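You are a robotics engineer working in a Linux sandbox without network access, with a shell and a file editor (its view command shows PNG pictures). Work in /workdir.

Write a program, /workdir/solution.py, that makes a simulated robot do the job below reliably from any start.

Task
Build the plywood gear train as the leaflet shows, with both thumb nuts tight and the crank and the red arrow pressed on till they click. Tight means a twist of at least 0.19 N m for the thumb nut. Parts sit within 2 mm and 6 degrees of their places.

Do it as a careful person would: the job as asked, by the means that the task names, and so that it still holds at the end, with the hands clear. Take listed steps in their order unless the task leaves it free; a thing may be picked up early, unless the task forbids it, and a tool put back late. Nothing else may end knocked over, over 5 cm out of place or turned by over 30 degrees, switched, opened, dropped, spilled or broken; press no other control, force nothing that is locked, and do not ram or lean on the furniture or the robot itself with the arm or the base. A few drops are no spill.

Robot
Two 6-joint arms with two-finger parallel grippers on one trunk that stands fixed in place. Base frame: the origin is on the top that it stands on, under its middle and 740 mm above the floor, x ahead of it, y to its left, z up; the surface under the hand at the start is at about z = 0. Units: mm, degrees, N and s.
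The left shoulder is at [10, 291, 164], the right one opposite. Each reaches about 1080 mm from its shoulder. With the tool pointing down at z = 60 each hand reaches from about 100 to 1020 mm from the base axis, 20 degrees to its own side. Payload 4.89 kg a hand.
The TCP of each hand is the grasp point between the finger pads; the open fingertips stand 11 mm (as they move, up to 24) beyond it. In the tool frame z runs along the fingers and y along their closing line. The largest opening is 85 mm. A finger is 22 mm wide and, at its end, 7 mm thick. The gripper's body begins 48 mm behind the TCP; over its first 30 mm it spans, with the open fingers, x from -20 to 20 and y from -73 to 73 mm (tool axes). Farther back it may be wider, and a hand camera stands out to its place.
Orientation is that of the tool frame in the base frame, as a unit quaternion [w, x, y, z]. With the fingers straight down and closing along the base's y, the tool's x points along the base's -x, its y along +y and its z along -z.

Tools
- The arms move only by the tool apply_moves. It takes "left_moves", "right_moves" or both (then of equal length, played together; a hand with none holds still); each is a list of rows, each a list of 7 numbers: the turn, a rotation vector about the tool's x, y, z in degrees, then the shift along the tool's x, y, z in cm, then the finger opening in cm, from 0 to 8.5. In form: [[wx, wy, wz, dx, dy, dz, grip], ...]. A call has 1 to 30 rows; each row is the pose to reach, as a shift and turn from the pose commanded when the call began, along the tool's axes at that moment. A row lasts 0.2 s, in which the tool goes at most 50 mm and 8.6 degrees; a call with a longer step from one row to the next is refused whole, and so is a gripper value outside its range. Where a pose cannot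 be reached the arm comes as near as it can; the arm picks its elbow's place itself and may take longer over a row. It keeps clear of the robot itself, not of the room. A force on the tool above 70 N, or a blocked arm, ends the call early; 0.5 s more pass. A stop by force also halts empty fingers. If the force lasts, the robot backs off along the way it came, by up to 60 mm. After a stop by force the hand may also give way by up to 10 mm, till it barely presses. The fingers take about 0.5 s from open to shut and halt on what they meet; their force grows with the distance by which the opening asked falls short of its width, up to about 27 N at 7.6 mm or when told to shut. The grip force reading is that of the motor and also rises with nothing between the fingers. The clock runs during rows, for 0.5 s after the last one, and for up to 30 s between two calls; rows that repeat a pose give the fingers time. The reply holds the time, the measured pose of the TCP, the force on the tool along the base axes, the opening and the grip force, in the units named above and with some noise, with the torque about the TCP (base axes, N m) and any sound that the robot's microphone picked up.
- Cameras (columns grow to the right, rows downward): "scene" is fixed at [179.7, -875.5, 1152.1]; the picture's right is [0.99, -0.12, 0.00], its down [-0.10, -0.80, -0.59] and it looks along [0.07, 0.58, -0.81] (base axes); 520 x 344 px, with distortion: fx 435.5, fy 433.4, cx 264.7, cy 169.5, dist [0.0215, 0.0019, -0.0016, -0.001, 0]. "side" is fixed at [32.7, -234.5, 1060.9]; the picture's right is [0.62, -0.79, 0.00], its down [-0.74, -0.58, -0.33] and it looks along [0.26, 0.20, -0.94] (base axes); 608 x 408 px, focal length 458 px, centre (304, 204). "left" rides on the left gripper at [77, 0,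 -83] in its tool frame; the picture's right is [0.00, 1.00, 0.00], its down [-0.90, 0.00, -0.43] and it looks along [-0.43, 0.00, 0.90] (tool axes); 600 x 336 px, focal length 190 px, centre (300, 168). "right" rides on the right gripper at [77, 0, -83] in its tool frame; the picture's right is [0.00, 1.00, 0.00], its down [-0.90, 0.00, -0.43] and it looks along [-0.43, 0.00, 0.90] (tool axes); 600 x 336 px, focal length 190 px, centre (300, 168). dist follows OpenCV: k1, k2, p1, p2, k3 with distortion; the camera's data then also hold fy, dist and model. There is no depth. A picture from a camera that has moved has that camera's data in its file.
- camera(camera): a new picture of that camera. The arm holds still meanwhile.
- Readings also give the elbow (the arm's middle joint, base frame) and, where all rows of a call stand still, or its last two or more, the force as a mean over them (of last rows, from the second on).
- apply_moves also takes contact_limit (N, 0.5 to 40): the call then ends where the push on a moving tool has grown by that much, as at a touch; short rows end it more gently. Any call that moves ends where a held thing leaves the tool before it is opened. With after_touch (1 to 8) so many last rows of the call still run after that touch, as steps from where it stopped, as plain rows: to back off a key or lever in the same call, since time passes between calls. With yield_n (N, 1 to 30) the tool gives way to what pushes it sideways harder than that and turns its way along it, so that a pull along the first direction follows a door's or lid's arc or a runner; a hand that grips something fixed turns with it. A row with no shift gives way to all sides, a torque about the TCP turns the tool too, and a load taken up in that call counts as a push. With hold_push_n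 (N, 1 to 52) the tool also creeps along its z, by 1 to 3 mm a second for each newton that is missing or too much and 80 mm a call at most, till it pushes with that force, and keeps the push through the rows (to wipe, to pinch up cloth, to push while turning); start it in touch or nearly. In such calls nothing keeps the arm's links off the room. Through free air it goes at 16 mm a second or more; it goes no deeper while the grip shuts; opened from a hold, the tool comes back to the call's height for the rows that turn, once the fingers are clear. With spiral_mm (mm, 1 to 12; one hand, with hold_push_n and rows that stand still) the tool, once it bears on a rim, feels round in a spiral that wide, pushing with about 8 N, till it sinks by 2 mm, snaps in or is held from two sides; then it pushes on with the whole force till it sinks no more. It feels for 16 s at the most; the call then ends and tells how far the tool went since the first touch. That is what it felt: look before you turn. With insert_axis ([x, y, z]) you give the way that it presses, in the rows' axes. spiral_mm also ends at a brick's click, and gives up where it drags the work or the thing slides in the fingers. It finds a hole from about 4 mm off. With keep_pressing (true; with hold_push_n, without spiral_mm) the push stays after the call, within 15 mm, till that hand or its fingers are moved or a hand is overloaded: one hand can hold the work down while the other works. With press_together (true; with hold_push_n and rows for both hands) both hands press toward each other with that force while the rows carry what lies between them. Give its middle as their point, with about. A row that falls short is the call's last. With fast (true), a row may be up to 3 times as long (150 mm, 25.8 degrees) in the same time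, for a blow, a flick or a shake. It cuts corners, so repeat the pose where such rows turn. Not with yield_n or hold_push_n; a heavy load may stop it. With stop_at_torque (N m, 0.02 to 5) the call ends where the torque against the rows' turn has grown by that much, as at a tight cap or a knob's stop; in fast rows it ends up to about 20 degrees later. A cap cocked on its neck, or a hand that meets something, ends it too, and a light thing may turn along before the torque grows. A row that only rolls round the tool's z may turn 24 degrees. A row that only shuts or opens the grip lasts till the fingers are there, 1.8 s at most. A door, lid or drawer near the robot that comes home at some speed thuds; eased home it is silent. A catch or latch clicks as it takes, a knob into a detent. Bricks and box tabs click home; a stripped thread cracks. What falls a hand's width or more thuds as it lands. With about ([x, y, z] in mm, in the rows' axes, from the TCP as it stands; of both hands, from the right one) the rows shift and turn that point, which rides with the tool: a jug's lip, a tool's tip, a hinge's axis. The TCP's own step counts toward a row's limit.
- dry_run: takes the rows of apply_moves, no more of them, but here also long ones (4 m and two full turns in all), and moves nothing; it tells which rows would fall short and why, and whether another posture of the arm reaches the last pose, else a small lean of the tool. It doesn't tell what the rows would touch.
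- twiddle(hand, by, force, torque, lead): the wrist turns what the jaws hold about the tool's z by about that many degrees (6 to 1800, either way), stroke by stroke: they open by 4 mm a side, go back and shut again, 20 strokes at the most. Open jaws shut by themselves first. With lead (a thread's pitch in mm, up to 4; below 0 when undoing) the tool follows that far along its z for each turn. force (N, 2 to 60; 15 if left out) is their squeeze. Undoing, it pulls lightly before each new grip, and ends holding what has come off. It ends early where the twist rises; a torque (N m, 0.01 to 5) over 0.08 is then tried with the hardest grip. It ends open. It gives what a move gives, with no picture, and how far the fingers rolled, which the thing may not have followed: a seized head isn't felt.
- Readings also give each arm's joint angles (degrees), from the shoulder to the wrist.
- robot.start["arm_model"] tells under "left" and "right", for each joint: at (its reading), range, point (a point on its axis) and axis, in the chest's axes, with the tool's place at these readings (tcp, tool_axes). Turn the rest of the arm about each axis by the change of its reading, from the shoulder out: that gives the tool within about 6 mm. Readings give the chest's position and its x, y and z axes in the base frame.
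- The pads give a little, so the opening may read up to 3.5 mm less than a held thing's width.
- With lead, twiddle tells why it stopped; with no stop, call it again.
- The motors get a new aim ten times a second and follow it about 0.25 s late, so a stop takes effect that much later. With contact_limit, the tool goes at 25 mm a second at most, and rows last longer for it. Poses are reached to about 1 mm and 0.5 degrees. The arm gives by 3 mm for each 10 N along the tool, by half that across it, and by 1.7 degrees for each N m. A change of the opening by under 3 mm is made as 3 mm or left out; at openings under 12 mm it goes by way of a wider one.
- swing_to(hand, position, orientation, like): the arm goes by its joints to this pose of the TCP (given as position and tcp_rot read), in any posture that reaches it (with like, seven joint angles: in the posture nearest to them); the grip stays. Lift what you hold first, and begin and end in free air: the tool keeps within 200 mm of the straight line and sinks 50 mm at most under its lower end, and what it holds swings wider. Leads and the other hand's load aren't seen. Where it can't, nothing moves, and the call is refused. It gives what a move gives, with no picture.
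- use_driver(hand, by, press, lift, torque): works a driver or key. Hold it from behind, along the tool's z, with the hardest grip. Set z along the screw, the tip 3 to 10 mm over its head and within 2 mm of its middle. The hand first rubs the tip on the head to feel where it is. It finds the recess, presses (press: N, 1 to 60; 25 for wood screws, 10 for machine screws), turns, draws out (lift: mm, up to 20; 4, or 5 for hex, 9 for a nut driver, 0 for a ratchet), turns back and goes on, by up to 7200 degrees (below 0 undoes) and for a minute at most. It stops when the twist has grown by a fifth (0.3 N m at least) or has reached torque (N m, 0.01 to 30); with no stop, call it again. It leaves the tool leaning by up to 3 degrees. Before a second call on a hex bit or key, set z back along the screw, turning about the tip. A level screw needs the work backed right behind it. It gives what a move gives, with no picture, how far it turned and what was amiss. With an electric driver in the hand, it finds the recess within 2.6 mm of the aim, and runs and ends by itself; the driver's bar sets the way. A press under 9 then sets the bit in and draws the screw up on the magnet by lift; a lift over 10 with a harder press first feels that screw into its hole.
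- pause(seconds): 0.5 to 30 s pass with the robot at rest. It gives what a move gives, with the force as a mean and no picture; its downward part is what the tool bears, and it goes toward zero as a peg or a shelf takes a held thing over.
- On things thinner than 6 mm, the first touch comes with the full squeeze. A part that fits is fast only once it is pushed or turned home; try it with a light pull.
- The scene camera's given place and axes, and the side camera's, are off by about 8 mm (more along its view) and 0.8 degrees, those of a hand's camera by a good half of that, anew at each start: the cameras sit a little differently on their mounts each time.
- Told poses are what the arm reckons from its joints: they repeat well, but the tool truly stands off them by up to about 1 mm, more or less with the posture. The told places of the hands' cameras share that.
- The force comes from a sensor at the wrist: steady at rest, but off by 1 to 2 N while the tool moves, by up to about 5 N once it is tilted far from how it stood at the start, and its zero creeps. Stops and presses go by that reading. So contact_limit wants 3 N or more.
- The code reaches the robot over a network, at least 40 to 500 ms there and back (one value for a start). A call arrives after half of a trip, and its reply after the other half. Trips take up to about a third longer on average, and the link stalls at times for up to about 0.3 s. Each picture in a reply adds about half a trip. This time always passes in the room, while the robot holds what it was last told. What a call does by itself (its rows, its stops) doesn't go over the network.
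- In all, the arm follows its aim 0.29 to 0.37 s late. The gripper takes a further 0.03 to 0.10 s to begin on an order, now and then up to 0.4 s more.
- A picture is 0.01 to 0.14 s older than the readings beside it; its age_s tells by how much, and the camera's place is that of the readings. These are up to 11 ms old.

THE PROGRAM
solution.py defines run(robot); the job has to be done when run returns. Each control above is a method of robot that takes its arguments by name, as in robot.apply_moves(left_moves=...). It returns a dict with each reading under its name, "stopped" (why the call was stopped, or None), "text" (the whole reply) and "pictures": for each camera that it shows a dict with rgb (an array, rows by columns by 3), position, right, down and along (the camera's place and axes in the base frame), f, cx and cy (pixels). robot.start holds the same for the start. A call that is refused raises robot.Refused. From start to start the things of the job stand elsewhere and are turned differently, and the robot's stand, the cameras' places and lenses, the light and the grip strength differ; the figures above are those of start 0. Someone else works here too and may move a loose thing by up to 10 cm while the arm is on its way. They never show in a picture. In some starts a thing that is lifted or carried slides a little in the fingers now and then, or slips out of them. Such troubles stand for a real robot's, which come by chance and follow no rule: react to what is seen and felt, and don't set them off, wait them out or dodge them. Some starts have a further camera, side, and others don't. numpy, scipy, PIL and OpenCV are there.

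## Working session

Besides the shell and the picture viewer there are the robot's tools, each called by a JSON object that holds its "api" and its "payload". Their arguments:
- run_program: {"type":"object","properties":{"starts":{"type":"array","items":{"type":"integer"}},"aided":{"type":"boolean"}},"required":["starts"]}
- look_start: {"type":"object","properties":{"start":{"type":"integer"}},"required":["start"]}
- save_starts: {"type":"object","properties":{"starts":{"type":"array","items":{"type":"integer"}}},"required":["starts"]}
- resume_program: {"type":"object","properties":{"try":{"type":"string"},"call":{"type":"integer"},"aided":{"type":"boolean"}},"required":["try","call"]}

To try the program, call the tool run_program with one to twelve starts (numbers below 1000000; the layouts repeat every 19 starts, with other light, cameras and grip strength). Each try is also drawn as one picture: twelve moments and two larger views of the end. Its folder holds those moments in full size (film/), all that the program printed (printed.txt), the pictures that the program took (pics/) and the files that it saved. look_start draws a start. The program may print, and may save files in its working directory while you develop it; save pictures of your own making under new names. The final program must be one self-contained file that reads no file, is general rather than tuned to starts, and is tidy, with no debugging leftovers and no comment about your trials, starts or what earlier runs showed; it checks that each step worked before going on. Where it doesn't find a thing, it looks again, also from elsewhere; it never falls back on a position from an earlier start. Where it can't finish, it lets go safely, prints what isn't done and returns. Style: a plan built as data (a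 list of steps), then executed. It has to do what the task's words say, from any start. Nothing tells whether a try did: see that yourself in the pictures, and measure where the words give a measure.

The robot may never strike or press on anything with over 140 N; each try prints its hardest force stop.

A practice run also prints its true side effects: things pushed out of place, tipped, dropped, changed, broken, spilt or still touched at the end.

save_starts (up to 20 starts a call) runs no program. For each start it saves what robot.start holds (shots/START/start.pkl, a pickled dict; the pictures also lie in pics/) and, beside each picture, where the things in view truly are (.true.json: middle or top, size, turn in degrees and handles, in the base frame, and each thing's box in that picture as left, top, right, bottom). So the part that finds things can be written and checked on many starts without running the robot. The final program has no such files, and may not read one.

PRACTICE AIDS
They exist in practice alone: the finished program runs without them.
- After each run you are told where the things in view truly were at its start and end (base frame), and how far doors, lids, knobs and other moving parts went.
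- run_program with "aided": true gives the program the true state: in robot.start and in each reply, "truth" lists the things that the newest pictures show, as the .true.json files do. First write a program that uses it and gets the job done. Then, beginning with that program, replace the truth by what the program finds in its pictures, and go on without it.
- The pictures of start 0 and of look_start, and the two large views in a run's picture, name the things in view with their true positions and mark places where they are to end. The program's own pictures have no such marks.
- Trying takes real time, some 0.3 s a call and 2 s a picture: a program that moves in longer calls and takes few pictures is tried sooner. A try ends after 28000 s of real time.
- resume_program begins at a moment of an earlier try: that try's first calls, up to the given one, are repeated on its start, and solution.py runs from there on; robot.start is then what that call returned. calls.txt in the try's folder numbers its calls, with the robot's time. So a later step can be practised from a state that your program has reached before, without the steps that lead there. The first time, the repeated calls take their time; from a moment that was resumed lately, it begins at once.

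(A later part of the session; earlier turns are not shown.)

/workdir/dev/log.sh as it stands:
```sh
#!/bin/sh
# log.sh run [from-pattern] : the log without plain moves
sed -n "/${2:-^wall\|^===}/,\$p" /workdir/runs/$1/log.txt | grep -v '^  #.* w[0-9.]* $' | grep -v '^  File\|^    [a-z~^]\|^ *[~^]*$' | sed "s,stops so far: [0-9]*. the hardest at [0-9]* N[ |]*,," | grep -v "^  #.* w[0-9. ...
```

```bash
cd /workdir; sh dev/log.sh 039_start240 '^=== step 9' 200 | grep -v 'felt\|base sup\|sups\|^the thumb\|hanging' | sed "s/stock \[.*('crank', \[[^]]*\])/stock ../" | head -75; grep "found thumb" runs/039_start240/log.txt; echo; sh dev/log.sh 039_start280 '^=== step 10' 200 | grep -v 'felt\|base sup\|sups\|^the thumb\|hanging' | sed "s/stock \[.*('crank', \[[^]]*\])/stock ../" | head -60
```

```text
=== step 9 the thumb nut tight on the first post call 329 clock 649.4
 stock [('base', [319.0, -30.0, 37.0]), ('leaflet', [601.0, -35.0, 131.0]), ('gear board', [301.0, 247.0, 8.0]), ('bridge board', [312.0, -377.0, 15.0]), ('arrow', [440.0, -203.0, 6.0]), ('crank', [27
 spot 393 0.68 thumb nut c[ 219.71 -184.73    6.  ] yaw -15.7 tilt 0.0 ~err[-0.3  0.3 -0. ] yaw -50 tilt 0
 round 4 thumb nut c[ 220.22 -184.95    6.  ] yaw -15.7 tilt 0.0 ~err[0.2 0.1 0. ] yaw -50 tilt 0
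 move right direct lean 0/0 worth 1.97 width 25 open 38 daring 0 goal [419.64  19.17  62.  ] tilt 0
  #408 dry_run every row is in reach
 load 414 sup 0.41 d [-0.1  0.2 -0. ] [-0.  -0.6  0.2] thumb nut c[419.97  18.64 114.14] yaw 10.7 tilt 0.4 ~err[-0.  -0.4  0.1] yaw -21 tilt 0
 load 417 sup 0.42 d [ 0.1  0.  -0. ] [-0.  -0.5  0. ] thumb nut c[421.4   19.11  86.85] yaw 11.2 tilt 0.5 ~err[ 0.4  0.1 -0.2] yaw -20 tilt 1
 onpin 421 5.9 thumb nut c[421.16  18.94  73.92] yaw 11.4 tilt 0.2 ~err[ 0.2 -0.1 -0.1] yaw -20 tilt 0
 onpin 426 6.0 thumb nut c[421.44  19.08  73.95] yaw 11.5 tilt 0.1 ~err[ 0.4  0.1 -0. ] yaw -20 tilt 0
  #428 882s twiddle r0 hand=right by=1440.0 torque=0.27 lead=1.0 p[421.   18.6  90.3] F[-0.8  0.6  0.7] T[-0.09 -0.13 -0.01] w38.5 fingers rolled: 1210.0 | strokes: 7
  #429 930s twiddle r0 hand=right by=567.95 torque=0.27 lead=1.0 p[421.8  19.2  88.2] F[-0.6  0.1  0.7] T[-0.02 -0.1  -0.01] w38.5 fingers rolled: 568.0 | strokes: 5
  #430 959s twiddle r0 hand=right by=360.0 torque=0.27 lead=0.05 p[421.   18.6  87.2] F[-0.1  0.5  0.6] T[-0.06 -0.02 -0.02] w38.5 fingers rolled: 360.0 | strokes: 4
  #431 972s twiddle r0 hand=right by=360.0 torque=0.27 lead=0.05 p[421.2  18.5  87.1] F[-1.1  0.1  0.4] T[-0.01 -0.17 -0.02] w38.5 fingers rolled: 28.0 | strokes: 2 | stopped: the twist at the wrist r
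 onpin 433 -0.0 thumb nut c[421.02  18.37  67.96] yaw 11.5 tilt 0.1 ~err[ 0.   0.4 -0. ] yaw -31 tilt 0
 done None local [ 0.05  0.03 -0.04] spin -0.3 thumb nut c[421.02  18.37  67.96] yaw 11.5 tilt 0.1 ~err[ 0.   0.4 -0. ] yaw -31 tilt 0
=== step 10 the thumb nut tight on the second post call 434 clock 975.9
 spot 437 0.32 thumb nut c[ 396.44 -403.71   29.32] yaw 86.7 tilt 92.2 ~err[185.4  22.3  17.3] yaw 62 tilt 62
 spot 447 0.08 thumb nut c[ 396.44 -403.71   29.32] yaw 86.7 tilt 92.2 ~err[185.4  22.3  17.3] yaw 62 tilt 62
 round 0 thumb nut c[ 396.44 -403.71   29.32] yaw 86.7 tilt 92.2 ~err[185.4  22.3  17.3] yaw 62 tilt 62
TROUBLE #447 the thumb nut is no longer where it was
 stock [('base', [320.0, -30.0, 37.0]), ('leaflet', [601.0, -35.0, 131.0]), ('gear board', [301.0, 247.0, 8.0]), ('bridge board', [312.0, -377.0, 15.0]), ('arrow', [440.0, -203.0, 6.0]), ('crank', [27
 spot 510 0.05 thumb nut c[320.33 -29.81   6.  ] yaw -154.3 tilt 0.0 ~err[-100.7  -47.8  -62. ] yaw -31 tilt 0
 stock [('base', [320.0, -30.0, 37.0]), ('leaflet', [601.0, -35.0, 131.0]), ('gear board', [301.0, 247.0, 8.0]), ('bridge board', [312.0, -377.0, 15.0]), ('arrow', [440.0, -203.0, 6.0]), ('crank', [27
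 spot 514 0.37 thumb nut c[ 381.59 -338.63   28.98] yaw -3.5 tilt 87.4 ~err[170.6  87.4  17. ] yaw 62 tilt 62
 spot 523 0.06 thumb nut c[ 381.59 -338.63   28.98] yaw -3.5 tilt 87.4 ~err[170.6  87.4  17. ] yaw 62 tilt 62
 round 0 thumb nut c[ 381.59 -338.63   28.98] yaw -3.5 tilt 87.4 ~err[170.6  87.4  17. ] yaw 62 tilt 62
TROUBLE #523 the thumb nut is no longer where it was
 stock [('base', [320.0, -30.0, 37.0]), ('leaflet', [601.0, -35.0, 131.0]), ('gear board', [301.0, 247.0, 8.0]), ('bridge board', [312.0, -377.0, 15.0]), ('arrow', [440.0, -203.0, 6.0]), ('crank', [27
 spot 584 0.01 thumb nut c[320.44 -29.84   6.  ] yaw -154.3 tilt 0.0 ~err[-100.6  -47.8  -62. ] yaw -31 tilt 0
 stock [('base', [320.0, -30.0, 37.0]), ('leaflet', [601.0, -35.0, 131.0]), ('gear board', [301.0, 247.0, 8.0]), ('bridge board', [312.0, -377.0, 15.0]), ('arrow', [440.0, -203.0, 6.0]), ('crank', [27
 spot 587 0.36 thumb nut c[ 219.2  -485.87   28.77] yaw 82.4 tilt 81.2 ~err[  8.2 -59.9  16.8] yaw 62 tilt 62
 spot 591 0.26 thumb nut c[ 356.39 -505.19   29.76] yaw 10.2 tilt 108.6 ~err[145.4 -79.2  17.8] yaw 62 tilt 62
 spot 594 0.37 thumb nut c[ 372.53 -424.59   27.73] yaw 14.4 tilt 50.9 ~err[161.5   1.4  15.7] yaw 62 tilt 62
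 spot 598 0.28 thumb nut c[ 373.67 -423.93   26.92] yaw 12.8 tilt 53.6 ~err[162.7   2.1  14.9] yaw 62 tilt 62
 spot 608 0.05 thumb nut c[ 373.67 -423.93   26.92] yaw 12.8 tilt 53.6 ~err[162.7   2.1  14.9] yaw 62 tilt 62
 round 0 thumb nut c[ 373.67 -423.93   26.92] yaw 12.8 tilt 53.6 ~err[162.7   2.1  14.9] yaw 62 tilt 62
TROUBLE #608 the thumb nut is no longer where it was
 stock [('base', [320.0, -30.0, 37.0]), ('leaflet', [601.0, -35.0, 131.0]), ('gear board', [301.0, 247.0, 8.0]), ('bridge board', [312.0, -377.0, 15.0]), ('arrow', [440.0, -203.0, 6.0]), ('crank', [27
 spot 673 0.40 thumb nut c[ 401.7  -372.18   28.05] yaw -94.3 tilt 75.8 ~err[190.7  53.8  16.1] yaw 62 tilt 62
 spot 676 0.18 thumb nut c[ 401.7  -372.18   28.05] yaw -94.3 tilt 75.8 ~err[190.7  53.8  16.1] yaw 62 tilt 62
 spot 679 0.33 thumb nut c[ 242.19 -413.61   27.48] yaw -74.3 tilt 138.4 ~err[31.2 12.4 15.5] yaw 62 tilt 62
 spot 682 0.37 thumb nut c[ 209.64 -426.05   11.69] yaw -111.1 tilt 39.8 ~err[-1.4 -0.  -0.3] yaw 62 tilt 62
 spot 685 0.31 thumb nut c[ 210.6  -425.84   12.34] yaw -109.8 tilt 41.4 ~err[-0.4  0.2  0.3] yaw 62 tilt 62
 spot 695 0.32 thumb nut c[ 214.34 -428.37   12.4 ] yaw 105.7 tilt 88.1 ~err[ 3.3 -2.4  0.4] yaw 62 tilt 62
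 round 4 thumb nut c[ 214.25 -428.3    12.09] yaw 97.9 tilt 88.8 ~err[ 3.2 -2.3  0.1] yaw 62 tilt 62
 dragged to [ 214.25 -428.3    12.09]
TROUBLE #695 neither hand could take the thumb nut where it lay
 spot 699 0.35 thumb nut c[ 214.53 -428.45   11.99] yaw 111.0 tilt 87.2 ~err[ 3.5 -2.5 -0. ] yaw 62 tilt 62
 spot 708 0.36 thumb nut c[ 214.52 -428.26   11.63] yaw 109.3 tilt 87.3 ~err[ 3.5 -2.3 -0.4] yaw 62 tilt 62
 round 4 thumb nut c[ 216.37 -428.05    8.65] yaw 68.0 tilt 88.0 ~err[ 5.4 -2.1 -3.4] yaw 62 tilt 62
 dragged to [ 216.37 -428.05    8.65]
TROUBLE #708 neither hand could take the thumb nut where it lay
 spot 712 0.35 thumb nut c[ 214.29 -428.28   12.99] yaw 88.3 tilt 89.4 ~err[ 3.3 -2.3  1. ] yaw 62 tilt 62
 spot 721 0.33 thumb nut c[ 214.26 -428.19   12.63] yaw 89.6 tilt 88.4 ~err[ 3.3 -2.2  0.6] yaw 62 tilt 62
 round 4 thumb nut c[ 215.53 -427.94    9.73] yaw 78.9 tilt 84.3 ~err[ 4.5 -1.9 -2.3] yaw 62 tilt 62
 dragged to [ 215.53 -427.94    9.73]
TROUBLE #721 neither hand could take the thumb nut where it lay
 spot 725 0.31 thumb nut c[ 215.97 -428.11    9.74] yaw 82.4 tilt 86.4 ~err[ 5.  -2.1 -2.3] yaw 62 tilt 62
 spot 734 0.30 thumb nut c[ 215.91 -427.81    9.78] yaw 82.2 tilt 86.1 ~err[ 4.9 -1.8 -2.2] yaw 62 tilt 62
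 round 4 thumb nut c[ 216.01 -426.59   -0.55] yaw 78.5 tilt 84.6 ~err[  5.   -0.6 -12.5] yaw 62 tilt 62
 dragged to [ 216.01 -426.59   -0.55]
TROUBLE #734 neither hand could take the thumb nut where it lay
 spot 738 0.33 thumb nut c[ 217.55 -426.58   -0.53] yaw 89.9 tilt 91.9 ~err[  6.5  -0.6 -12.5] yaw 62 tilt 62
 spot 748 0.36 thumb nut c[ 211.06 -425.72   12.26] yaw 121.1 tilt 62.8 ~err[0.1 0.3 0.3] yaw 62 tilt 62
 round 4 thumb nut c[ 210.94 -425.72   12.11] yaw 120.6 tilt 62.4 ~err[-0.1  0.3  0.1] yaw 62 tilt 62
 move right interim lean 29/60 worth 0.59 width 25 open 38 daring 0 goal [ 292.9  -270.78   20.14] tilt 30
  #753 dry_run every row is in reach
 load 759 sup 0.48 d [-0.   0.3  0. ] [ 0.  -0.1 -0.5] thumb nut c[ 290.61 -270.01  115.04] yaw 115.9 tilt 30.0 ~err[ 0.6 -0.   0. ] yaw 25 tilt 30
  #760 1709s  r30 contact=4 p[ 303.1 -273.6   40.3] F[5.6 1.  1.1] T[-0.13  0.17  0.29] w25.5 stopped in row 30 (right hand): TOUCH
 spot 765 0.64 thumb nut c[ 296.28 -269.77   23.62] yaw -34.6 tilt 6.7 ~err[-0.7  0.2  1.6] yaw 23 tilt 0
 spot 774 0.58 thumb nut c[ 297.15 -270.23   22.01] yaw -36.4 tilt 0.0 ~err[ 0.2 -0.2  0. ] yaw 23 tilt 0
 round 4 thumb nut c[ 297.16 -270.23   22.01] yaw -36.5 tilt 0.0 ~err[ 0.2 -0.2  0. ] yaw 23 tilt 0
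 move right direct lean 0/0 worth 1.99 width 25 open 38 daring 0 goal [219.49 -78.33  62.  ] tilt 0
  #779 dry_run every row is in reach
 found thumb nut c[ 220.02 -184.84    6.  ] yaw 167.3 tilt 0.0 ~err[0.  0.2 0. ] yaw -50 tilt 0

=== step 10 the thumb nut tight on the second post call 411 clock 875.8
 spot 414 0.38 thumb nut c[ 472.12 -373.66   13.1 ] yaw 28.3 tilt 92.0 ~err[-0.9  0.3  0.1] yaw 30 tilt 90
 spot 423 0.53 thumb nut c[ 472.36 -374.     12.83] yaw 29.1 tilt 88.3 ~err[-0.6 -0.  -0.2] yaw 30 tilt 90
 round 4 thumb nut c[ 472.38 -374.03   12.9 ] yaw 29.0 tilt 88.3 ~err[-0.6 -0.  -0.1] yaw 30 tilt 90
 move right interim lean 29/60 worth 0.47 width 25 open 38 daring 0 goal [ 290.   -225.     19.02] tilt 0
  #428 dry_run every row is in reach
DROP the thumb nut tight on the second post at 432 [ 419.7 -331.6  204.7]
  #433 910s  r1  p[ 419.8 -331.6  204.6] F[0.3 1.3 0.8] T[-0.18 -0.04  0.1 ] w37.7 heard: thud
TROUBLE #435 the thumb nut slipped out of the fingers
 spot 438 0.33 thumb nut c[ 392.52 -335.12   27.97] yaw -39.7 tilt 82.7 ~err[-303.5   43.9   22. ] yaw 102 tilt 180
 spot 448 0.10 thumb nut c[ 392.52 -335.12   27.97] yaw -39.7 tilt 82.7 ~err[-303.5   43.9   22. ] yaw 102 tilt 180
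 round 0 thumb nut c[ 392.52 -335.12   27.97] yaw -39.7 tilt 82.7 ~err[-303.5   43.9   22. ] yaw 102 tilt 180
TROUBLE #448 the thumb nut is no longer where it was
 stock [('base', [279.0, -88.0, 37.0]), ('leaflet', [601.0, -94.0, 131.0]), ('gear board', [308.0, 259.0, 8.0]), ('bridge board', [305.0, -320.0, 15.0]), ('arrow', [243.0, -441.0, 22.0]), ('crank', [2
 spot 513 0.67 thumb nut c[ 696.39 -378.99    6.  ] yaw 59.8 tilt 180.0 ~err[ 0.4  0.  -0. ] yaw 102 tilt 180
 spot 516 0.73 thumb nut c[ 695.97 -379.04    6.  ] yaw 59.2 tilt 180.0 ~err[-0. -0. -0.] yaw 102 tilt 180
 spot 519 0.76 thumb nut c[ 695.84 -379.05    6.  ] yaw 58.6 tilt 180.0 ~err[-0.2 -0.  -0. ] yaw 102 tilt 180
TROUBLE #519 the thumb nut is no longer where it was
 stock [('base', [279.0, -88.0, 37.0]), ('leaflet', [601.0, -94.0, 131.0]), ('gear board', [308.0, 259.0, 8.0]), ('bridge board', [305.0, -320.0, 15.0]), ('arrow', [243.0, -441.0, 22.0]), ('crank', [2
 spot 585 0.66 thumb nut c[ 696.12 -378.88    6.  ] yaw 124.7 tilt 180.0 ~err[ 0.1  0.1 -0. ] yaw 102 tilt 180
 spot 588 0.66 thumb nut c[ 696.02 -378.74    6.  ] yaw 125.9 tilt 180.0 ~err[ 0.   0.3 -0. ] yaw 102 tilt 180
 spot 591 0.67 thumb nut c[ 696.   -378.72    6.  ] yaw 127.4 tilt 180.0 ~err[-0.   0.3 -0. ] yaw 102 tilt 180
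TROUBLE #591 the thumb nut is no longer where it was
 stock [('base', [279.0, -88.0, 37.0]), ('leaflet', [601.0, -94.0, 131.0]), ('gear board', [308.0, 259.0, 8.0]), ('bridge board', [305.0, -320.0, 15.0]), ('arrow', [243.0, -441.0, 22.0]), ('crank', [2
 spot 657 0.39 thumb nut c[ 371.41 -366.96   28.68] yaw -30.5 tilt 63.8 ~err[-324.6   12.    22.7] yaw 102 tilt 180
 spot 660 0.13 thumb nut c[ 371.41 -366.96   28.68] yaw -30.5 tilt 63.8 ~err[-324.6   12.    22.7] yaw 102 tilt 180
 spot 663 0.23 thumb nut c[ 231.9  -355.93   27.96] yaw -6.2 tilt 141.7 ~err[  63.9 -278.9  -40. ] yaw -52 tilt 0
 spot 666 0.31 thumb nut c[ 275.25 -442.33   29.94] yaw -12.8 tilt 117.2 ~err[ 107.3 -365.3  -38.1] yaw -52 tilt 0
 spot 669 0.14 thumb nut c[ 275.25 -442.33   29.94] yaw -12.8 tilt 117.2 ~err[ 107.3 -365.3  -38.1] yaw -52 tilt 0
 spot 672 0.13 thumb nut c[ 275.25 -442.33   29.94] yaw -12.8 tilt 117.2 ~err[ 107.3 -365.3  -38.1] yaw -52 tilt 0
 spot 675 0.10 thumb nut c[ 275.25 -442.33   29.94] yaw -12.8 tilt 117.2 ~err[ 107.3 -365.3  -38.1] yaw -52 tilt 0
TROUBLE #675 the thumb nut is no longer where it was
 stock [('base', [279.0, -88.0, 37.0]), ('leaflet', [601.0, -94.0, 131.0]), ('gear board', [308.0, 259.0, 8.0]), ('bridge board', [305.0, -320.0, 15.0]), ('arrow', [243.0, -441.0, 22.0]), ('crank', [2
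 spot 740 0.71 thumb nut c[ 695.68 -378.81    6.  ] yaw 103.2 tilt 180.0 ~err[-0.3  0.2 -0. ] yaw 102 tilt 180
 spot 743 0.71 thumb nut c[ 695.68 -378.8     6.  ] yaw 103.0 tilt 180.0 ~err[-0.3  0.2 -0. ] yaw 102 tilt 180
 spot 746 0.71 thumb nut c[ 695.7 -378.8    6. ] yaw 102.8 tilt 180.0 ~err[-0.3  0.2 -0. ] yaw 102 tilt 180
TROUBLE #746 the thumb nut is no longer where it was
 stock [('base', [279.0, -88.0, 37.0]), ('leaflet', [601.0, -94.0, 131.0]), ('gear board', [308.0, 259.0, 8.0]), ('bridge board', [305.0, -320.0, 15.0]), ('arrow', [243.0, -441.0, 22.0]), ('crank', [2
 spot 811 0.44 thumb nut c[ 364.44 -362.64   28.92] yaw -4.3 tilt 64.9 ~err[-331.6   16.4   22.9] yaw 102 tilt 180
 spot 814 0.18 thumb nut c[ 364.4  -362.65   28.83] yaw -4.5 tilt 65.0 ~err[-331.6   16.4   22.8] yaw 102 tilt 180
 spot 824 0.08 thumb nut c[ 364.4  -362.65   28.83] yaw -4.5 tilt 65.0 ~err[-331.6   16.4   22.8] yaw 102 tilt 180
 round 0 thumb nut c[ 364.4  -362.65   28.83] yaw -4.5 tilt 65.0 ~err[-331.6   16.4   22.8] yaw 102 tilt 180
TROUBLE #824 the thumb nut is no longer where it was
 stock [('base', [279.0, -88.0, 37.0]), ('leaflet', [601.0, -94.0, 131.0]), ('gear board', [308.0, 259.0, 8.0]), ('bridge board', [305.0, -320.0, 15.0]), ('arrow', [243.0, -441.0, 22.0]), ('crank', [2
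 spot 889 0.36 thumb nut c[ 373.91 -367.11   28.78] yaw 15.6 tilt 64.9 ~err[-322.1   11.9   22.8] yaw 102 tilt 180
 spot 892 0.13 thumb nut c[ 373.91 -367.11   28.78] yaw 15.6 tilt 64.9 ~err[-322.1   11.9   22.8] yaw 102 tilt 180
 spot 895 0.19 thumb nut c[ 393.56 -390.12   23.38] yaw 74.2 tilt 60.0 ~err[-302.4  -11.1   17.4] yaw 102 tilt 180
 spot 898 0.17 thumb nut c[ 392.79 -389.62   21.45] yaw 75.1 tilt 60.2 ~err[-303.2  -10.6   15.5] yaw 102 tilt 180
 spot 907 0.06 thumb nut c[ 392.79 -389.62   21.45] yaw 75.1 tilt 60.2 ~err[-303.2  -10.6   15.5] yaw 102 tilt 180
 round 0 thumb nut c[ 392.79 -389.62   21.45] yaw 75.1 tilt 60.2 ~err[-303.2  -10.6   15.5] yaw 102 tilt 180
TROUBLE #907 the thumb nut is no longer where it was
Stopped, because the thumb nut tight on the second post went wrong 8 times. Not done: the thumb nut tight on the second post; the arrow pressed on the output gear; the crank pressed on the drive pinio
END clock 1823.4 cpu 262 MB 354
```

```bash
cd /workdir; ls; wc -l src/*.py; ls runs | tail -15
```

```text
dev
pics
runs
shots
solution.py
src
src_017
src_018
src_019
src_029
src_031
src_031b
src_033
src_035
src_037
start0
v
   174 src/a_geometry.py
   390 src/b_shapes.py
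   175 src/c_arm.py
   231 src/d_vision.py
   206 src/d_vision2.py
   192 src/e_rig.py
   302 src/f_bench.py
   294 src/g_grasps.py
   458 src/h_skills.py
    40 src/i_plan.py
  2462 total
038_start267
038_start268
038_start269
039_start240
039_start265
039_start270
039_start271
039_start272
039_start273
039_start274
039_start275
039_start276
039_start277
039_start279
039_start280
```

```bash
cd /workdir; cat src/f_bench.py
```

```text
# ----------------------------------------------------------------------------
# Finding the things on the table and keeping track of them.
# ----------------------------------------------------------------------------

KIT = (BRIDGE, OUTPUT_GEAR, DOUBLE_GEAR, DOUBLE_GEAR, PINION, ARROW, CRANK,
       NUT, NUT, SLEEVE, SLEEVE, SHORT_SPACER, TALL_SPACER)
FOUND = 0.3         # how sure a find has to be at the first try,
FAINT = 0.2         # how sure where there is no better one on the whole table,
LIKELY = 0.5        # and how sure to need no second look
STILL_THERE = 0.33  # the share of the base's edges that has to be where it is expected
FAIR_FIT = 0.24     # the share of a part's edges that has to fit for it to be seen,
GOOD_FIT = 0.38     # the share that leaves no doubt of its pose,
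MARGIN = 0.07       # and how many more have to fit for another pose than the one expected
CLOSE = 190.0       # how far the camera is from a thing that it studies
LEANS = (0, 10, -10, 20, -20, 30, -30)
STEEP_LAST = (-20, -10, 0, 10, 20, 30)


def around(place, reach):
    return place[0] - reach, place[0] + reach, place[1] - reach, place[1] + reach


def room_walls(left, leaflet):
    """The wall on the left, and the one behind the leaflet with its window sill."""
    return [box(-500, 900, left, left + 50, 0, 1500), box(leaflet.pose[0, 3] + 150, 1000, -1200, 1200, 0, 1500)]


def read_square(gear, views, solids, reach=90):
    """A gear looks alike from tooth to tooth; its square tells which tooth is which. Returns its pose,
    turned by that much at the most."""
    teeth = reach // TOOTH[gear.kind]
    spins = [gear.pose @ turn(tooth * TOOTH[gear.kind] * Z) for tooth in range(-teeth, teeth + 1)]
    up, spread = shift(0, 0, gear.kind.height - SQUARE.height), (0.5, 0.5, 0.3, 0.01, 0.01, 0.01)
    supports = [fit(SQUARE, pose @ up, views, solids, spread, (1.5, 1, 0.7))[1] for pose in spins]
    return spins[int(np.argmax(supports))] if max(supports) > 0.12 else gear.pose


def best_fit(kind, starts, views, solids, *options):
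    """The best fit from the starts. Where that is poor, the part may have turned about its axis."""
    def best(spins):
        fits = (fit(kind, start @ turn(spin * Z), views, solids, *options) for spin in spins for start in starts)
        return max(fits, key=lambda result: result[1])

    pose, support = best([0])
    if support < GOOD_FIT and kind in (*GEARS, ARROW, CRANK):
        spun, better = best([-5, 5, -10, 10, -15, 15, -20, 20])
        if better > support + MARGIN:
            return read_square(Thing(kind, spun), views, solids, 36) if kind in TOOTH else spun, better
    return pose, support


class Bench(Rig):
    """The robot with its eyes."""

    def __init__(self, robot):
        super().__init__(robot)
        self.base, self.base_lost = None, False
        self.left = self.arms[0].root[1] + 170
        self.fitted = {}
        self.failed = []    # tool poses in which a grasp did not work
        self.enough = FOUND     # how sure a find has to be now
        self.doubted = collections.defaultdict(list)    # for each kind, places where a close look did not find it
        self.ranges = itertools.cycle((250, 330, 200))

    def picture(self, arm):
        self.call("pause", seconds=0.5)
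        return View(self.robot.camera(camera=arm.name)["pictures"][arm.name], arm, self.other(arm))

    def park(self, arm):
        if norm(arm.pose[:3, 3] - arm.home[:3, 3]) > 10 and not self.go(arm, arm.home):
            raise Trouble(f"there is no clear way back for the {arm.name} hand")

    def look_at(self, arm, target, distance, swing=0, leans=LEANS, slack=180):
        """A picture of the target with the camera swung round the hand by about that much, or None."""
        side = arm.facing + swing
        options = sorted(itertools.product(leans, range(-slack, slack + 1, 30)),
                         key=lambda option: leans.index(option[0]) + abs(option[1]) / 45)
        poses = np.array([pointing_down((0, 0, 0), side + more, lean) for lean, more in options])
        poses[:, :3, 3] = target - (poses @ arm.mount @ np.r_[unit((0, -0.2, 1)) * distance, 1])[:, :3]
        for pose in poses[self.gaps(arm, poses, arm.opening, self.solids(arm.load)) > 15][:12]:
            if self.go(arm, pose):
                return self.picture(arm)
        return None

    def overview(self, x):
        """A picture from high up by each hand."""
        waiting = list(self.arms)
        for arm in self.arms * 2:
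            if arm in waiting and self.go(arm, pointing_down((x, arm.front[1], 340), 180)):
                waiting.remove(arm)
        return [self.picture(arm) for arm in self.arms]

    def find_base(self):
        """Finds the base, the leaflet behind it and the wall on the left."""
        for arm in self.arms:
            self.glide(arm, shift(0, 0, max(0, 340 - arm.pose[2, 3])) @ arm.pose, 44)
        self.walls = [box(400, 800, -900, 900, 0, 280)]
        views = []
        for x in (330, 400, 260):
            views += self.overview(x)
            for view in views[:2]:
                view.arm.cast = colour_cast(view)
            search = Search(views, [])
            self.base, sure = search.find(BASE)
            if sure > 0.4:
                search.add(self.base)
                leaflet, sure = search.find(LEAFLET, BACK)
                if sure > 0.4:
                    self.things = [self.base, leaflet]
                    self.left = left_edge(views) or self.left
                    self.walls = room_walls(self.left, leaflet)
                    self.arms[0].home[1, 3] = min(self.arms[0].home[1, 3], self.left - 210)
                    return views
        raise Trouble("the base and the leaflet are not to be seen")

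    def scan(self, arm, distance=280):
        """Pictures of the arm's half of the table."""
        self.park(self.other(arm))
        places = ((210, 160), (400, 160), (400, 330), (400, 500), (210, 500), (210, 330))
        views = [self.look_at(arm, (x, self.left - 690 + y * arm.side, 10), distance,
                              -90 * arm.side - arm.facing, (10, 0, 20, -10)) for x, y in places]
        return [view for view in views if view]

    def circle_base(self, arm, distance):
        """Pictures of the base from four sides."""
        self.park(self.other(arm))
        target, sides = self.base.pose[:3, 3] + PLATE_TOP * Z, (90, 180, 270, 0)
        views = [self.look_at(arm, target, distance, side * arm.side - arm.facing, slack=30) for side in sides]
        return [view for view in views if view]

    def survey(self):
        """Finds how the cameras sit on the hands, and where everything is."""
        for distance in (230, 200, 260):
            far, close, views = self.find_base(), [], []
            for arm in self.arms:
                close += self.circle_base(arm, distance)
                views += self.scan(arm)
            self.base.pose, support = calibrate(self.arms, self.base.pose, close, far[-2:])
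            if support > 0.3:
                for leaflet in self.loose(LEAFLET):
                    leaflet.pose, _ = fit(LEAFLET, leaflet.pose, far, (), FLAT, FROM_AFAR)
                self.take_stock(far + close + views)
                return self.turn_cradle()
        raise Trouble("the cameras show the base too poorly")

    def take_stock(self, views, area=TABLE):
        """Finds the boards, and in the area the parts that are not yet fitted."""
        self.things = [thing for thing in self.things if thing.kind not in KIT] + list(self.fitted.values())
        search = Search(views, self.things)
        boards = sorted((kind for kind in BOARDS if not self.loose(kind)), key=lambda kind: -search.find(kind)[1])
        for kind in (*boards, *KIT):
            thing, sure = search.find(kind, area, self.doubted[kind]) if self.missing(kind) else (None, 0)
            if sure > self.enough:
                search.add(thing)
                self.things.append(thing)

    def turn_cradle(self):
        """The bridge plate lies on the side of its board that has the cradle."""
        for board, bridge in itertools.product(self.loose(BRIDGE_BOARD), self.loose(BRIDGE)):
            if apply(inverse(board.pose), bridge.middle)[1] < 0:
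                board.pose = board.pose @ turn(180 * Z)

    def loose(self, kind):
        return [thing for thing in self.things if thing.kind is kind and thing not in self.fitted.values()]

    def missing(self, kind):
        return sum(thing.kind is kind for thing in self.things) < (*BOARDS, *KIT).count(kind)

    def others(self, thing):
        return [other for other in self.things if other is not thing and other not in (arm.load for arm in self.arms)]

    def on_base(self, part):
        return self.base.solids()[0].distance(part.middle * (1, 1, 0)) < 0

    def spot(self, thing, views, reach):
        """Looks for the thing in the pictures, that far round its place: on the table, else on the base, else on
        what is built there. Returns how sure the find is; among the base's many edges it counts for less."""
        built = [part for part in self.fitted.values() if part.kind is not thing.kind]
        best, surest = thing.pose, 0.0
        for beneath in ([], [self.base], [self.base, *built])[:2 + bool(built)]:
            search, doubt = Search(views, self.others(thing), beneath), 0.12 * bool(beneath)
            pose, sure = search.polish(thing.kind, thing.pose, views)
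            if sure < PLAIN:
                found, surer = search.find(thing.kind, around(thing.middle, reach))
                if found and surer > sure + 0.03 + norm(found.middle - thing.middle) / 1500:
                    pose, sure = found.pose, surer
            if sure - doubt > surest:
                best, surest = pose, sure - doubt
            if surest > LIKELY:
                break
        if surest > self.enough:
            thing.pose = best
        return surest

    def nearest_arm(self, place):
        return self.arms_by_distance(place)[0]

    def arms_by_distance(self, place):
        return self.arms[::-1] if place[1] < 0 else self.arms

    def look_round(self, arm, target, distance=120):
        """Close pictures of the target from three sides."""
        self.park(self.other(arm))
        views = []
        for swing in (0, 70, 70):
            tries = (self.look_at(arm, target, distance + more, swing, STEEP_LAST) for more in (0, 50, 110))
            views += itertools.islice(filter(None, tries), 1)
        return views

    def study(self, thing):
        """Looks closely at a loose thing, and all round if it is gone. Returns the pictures that show it."""
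        views, swings, expected = [], [120, 120, 0], thing.middle
        distance, swing = CLOSE, 0
        for _ in range(7):
            before = thing.middle
            arm = self.nearest_arm(before)
            self.park(self.other(arm))
            view = self.look_at(arm, before, distance + thing.kind.radius / 2, swing, STEEP_LAST if views else LEANS)
            views += [view] if view else []
            sure = self.spot(thing, views, 140) if view else 0
            if sure > self.enough and distance == CLOSE and norm(thing.middle - before) < 30:
                views = self.walk_round(arm, thing, view, sure)
                if views:
                    return views
                break
            if sure < self.enough and not swings:
                break
            distance, swing = (CLOSE, 0) if sure > self.enough else (300, swings.pop())
        self.things.remove(thing)
        self.doubted[thing.kind].append(expected)
        raise Trouble(f"the {thing.kind.name} is no longer where it was")

    def walk_round(self, arm, thing, first, sure):
        """Looks from other sides too where a find is in doubt, lies askew, or has a square or a collar to be read.
        Returns the pictures; none if they tell against the find."""
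        kind = thing.kind
        plain = sure > LIKELY and off_level(thing.pose) < 4 and not self.on_base(thing) and not self.failed
        views = [first]
        if not plain or kind in (*TOOTH, NUT):
            target = apply(thing.pose, (kind.height - 8) * Z) if kind in TOOTH and plain else thing.middle
            views += self.look_round(arm, target, max(120, 1.6 * kind.radius))
        if not plain and self.spot(thing, views, 40) < 0.8 * self.enough:
            return []
        solids, level = self.solids(thing), off_level(thing.pose) < 4
        starts = [thing.pose, *(thing.pose @ change for change in LOOKALIKES.get(kind, ()))]
        fits = [fit(kind, start, views, solids, FLAT if level else FREE, (2, 1.5, 1, 1)) for start in starts]
        thing.pose, _ = max(fits, key=lambda result: result[1])
        thing.unclear = kind is NUT and level and abs(fits[0][1] - fits[1][1]) < 1.5 * MARGIN
        if self.on_base(thing):
            thing.pose, _ = fit(kind, thing.pose, views, solids, FREE, (2, 1.5, 1, 1))
        if kind in TOOTH:
            thing.pose = read_square(thing, views, solids)
        return views

    def hunt(self, kind):
        """The loose things of the kind; where one is missing, the whole table and the base are searched again."""
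        if self.missing(kind):
            distance = next(self.ranges)
            views = [view for arm in self.arms for view in self.scan(arm, distance)]
            views += self.circle_base(self.nearest_arm(self.base.middle), distance - 30)
            self.take_stock(views, WIDER)
            stray = Thing(kind, self.base.pose)
            if self.missing(kind) and self.spot(stray, views, 180) > self.enough:
                self.things.append(stray)
            if not self.loose(kind):
                self.enough = min(self.enough, FAINT)
                self.take_stock(views, WIDER)
        if not self.loose(kind):
            raise Trouble(f"no {kind.name} is to be seen")
        return self.loose(kind)

    def refit_base(self, view):
        """Fits the base anew and moves the parts on it along. Returns whether it is seen in its place.
        Its long edges also fit where it is off lengthwise, so other places along it are tried too."""
        level = flat(*self.base.pose[:2, 3], 0, yaw_of(self.base.pose))
        fits = [fit(BASE, level @ shift(x, 0, 0), [view], self.solids(self.base), FLAT, (5, 3, 2, 1.5, 1, 1))
                for x in (0, -5, 5, -10, 10)]
        pose, support = max(fits, key=lambda result: result[1] + 0.06 * (result is fits[0]))
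        if support > STILL_THERE:
            self.move_base(pose)
        return support > STILL_THERE

    def check_base(self, views):
        """Gives up the try unless one of the pictures shows the base in its place."""
        self.base_lost = not any(map(self.refit_base, reversed(views)))
        if self.base_lost:
            raise Trouble("the base is not to be seen in its place")

    def find_base_again(self):
        views = self.circle_base(self.nearest_arm(self.base.middle), next(self.ranges) + 60)
        known = [thing for thing in self.others(self.base) if thing not in self.fitted.values()]
        base, sure = Search(views, known).find(BASE, around(self.base.middle, 160))
        if sure > FOUND:
            self.move_base(base.pose)
        self.check_base(views)

    def move_base(self, pose):
        change = pose @ inverse(self.base.pose)
        for thing in (self.base, *self.fitted.values()):
            thing.pose = rigid(change @ thing.pose)
```

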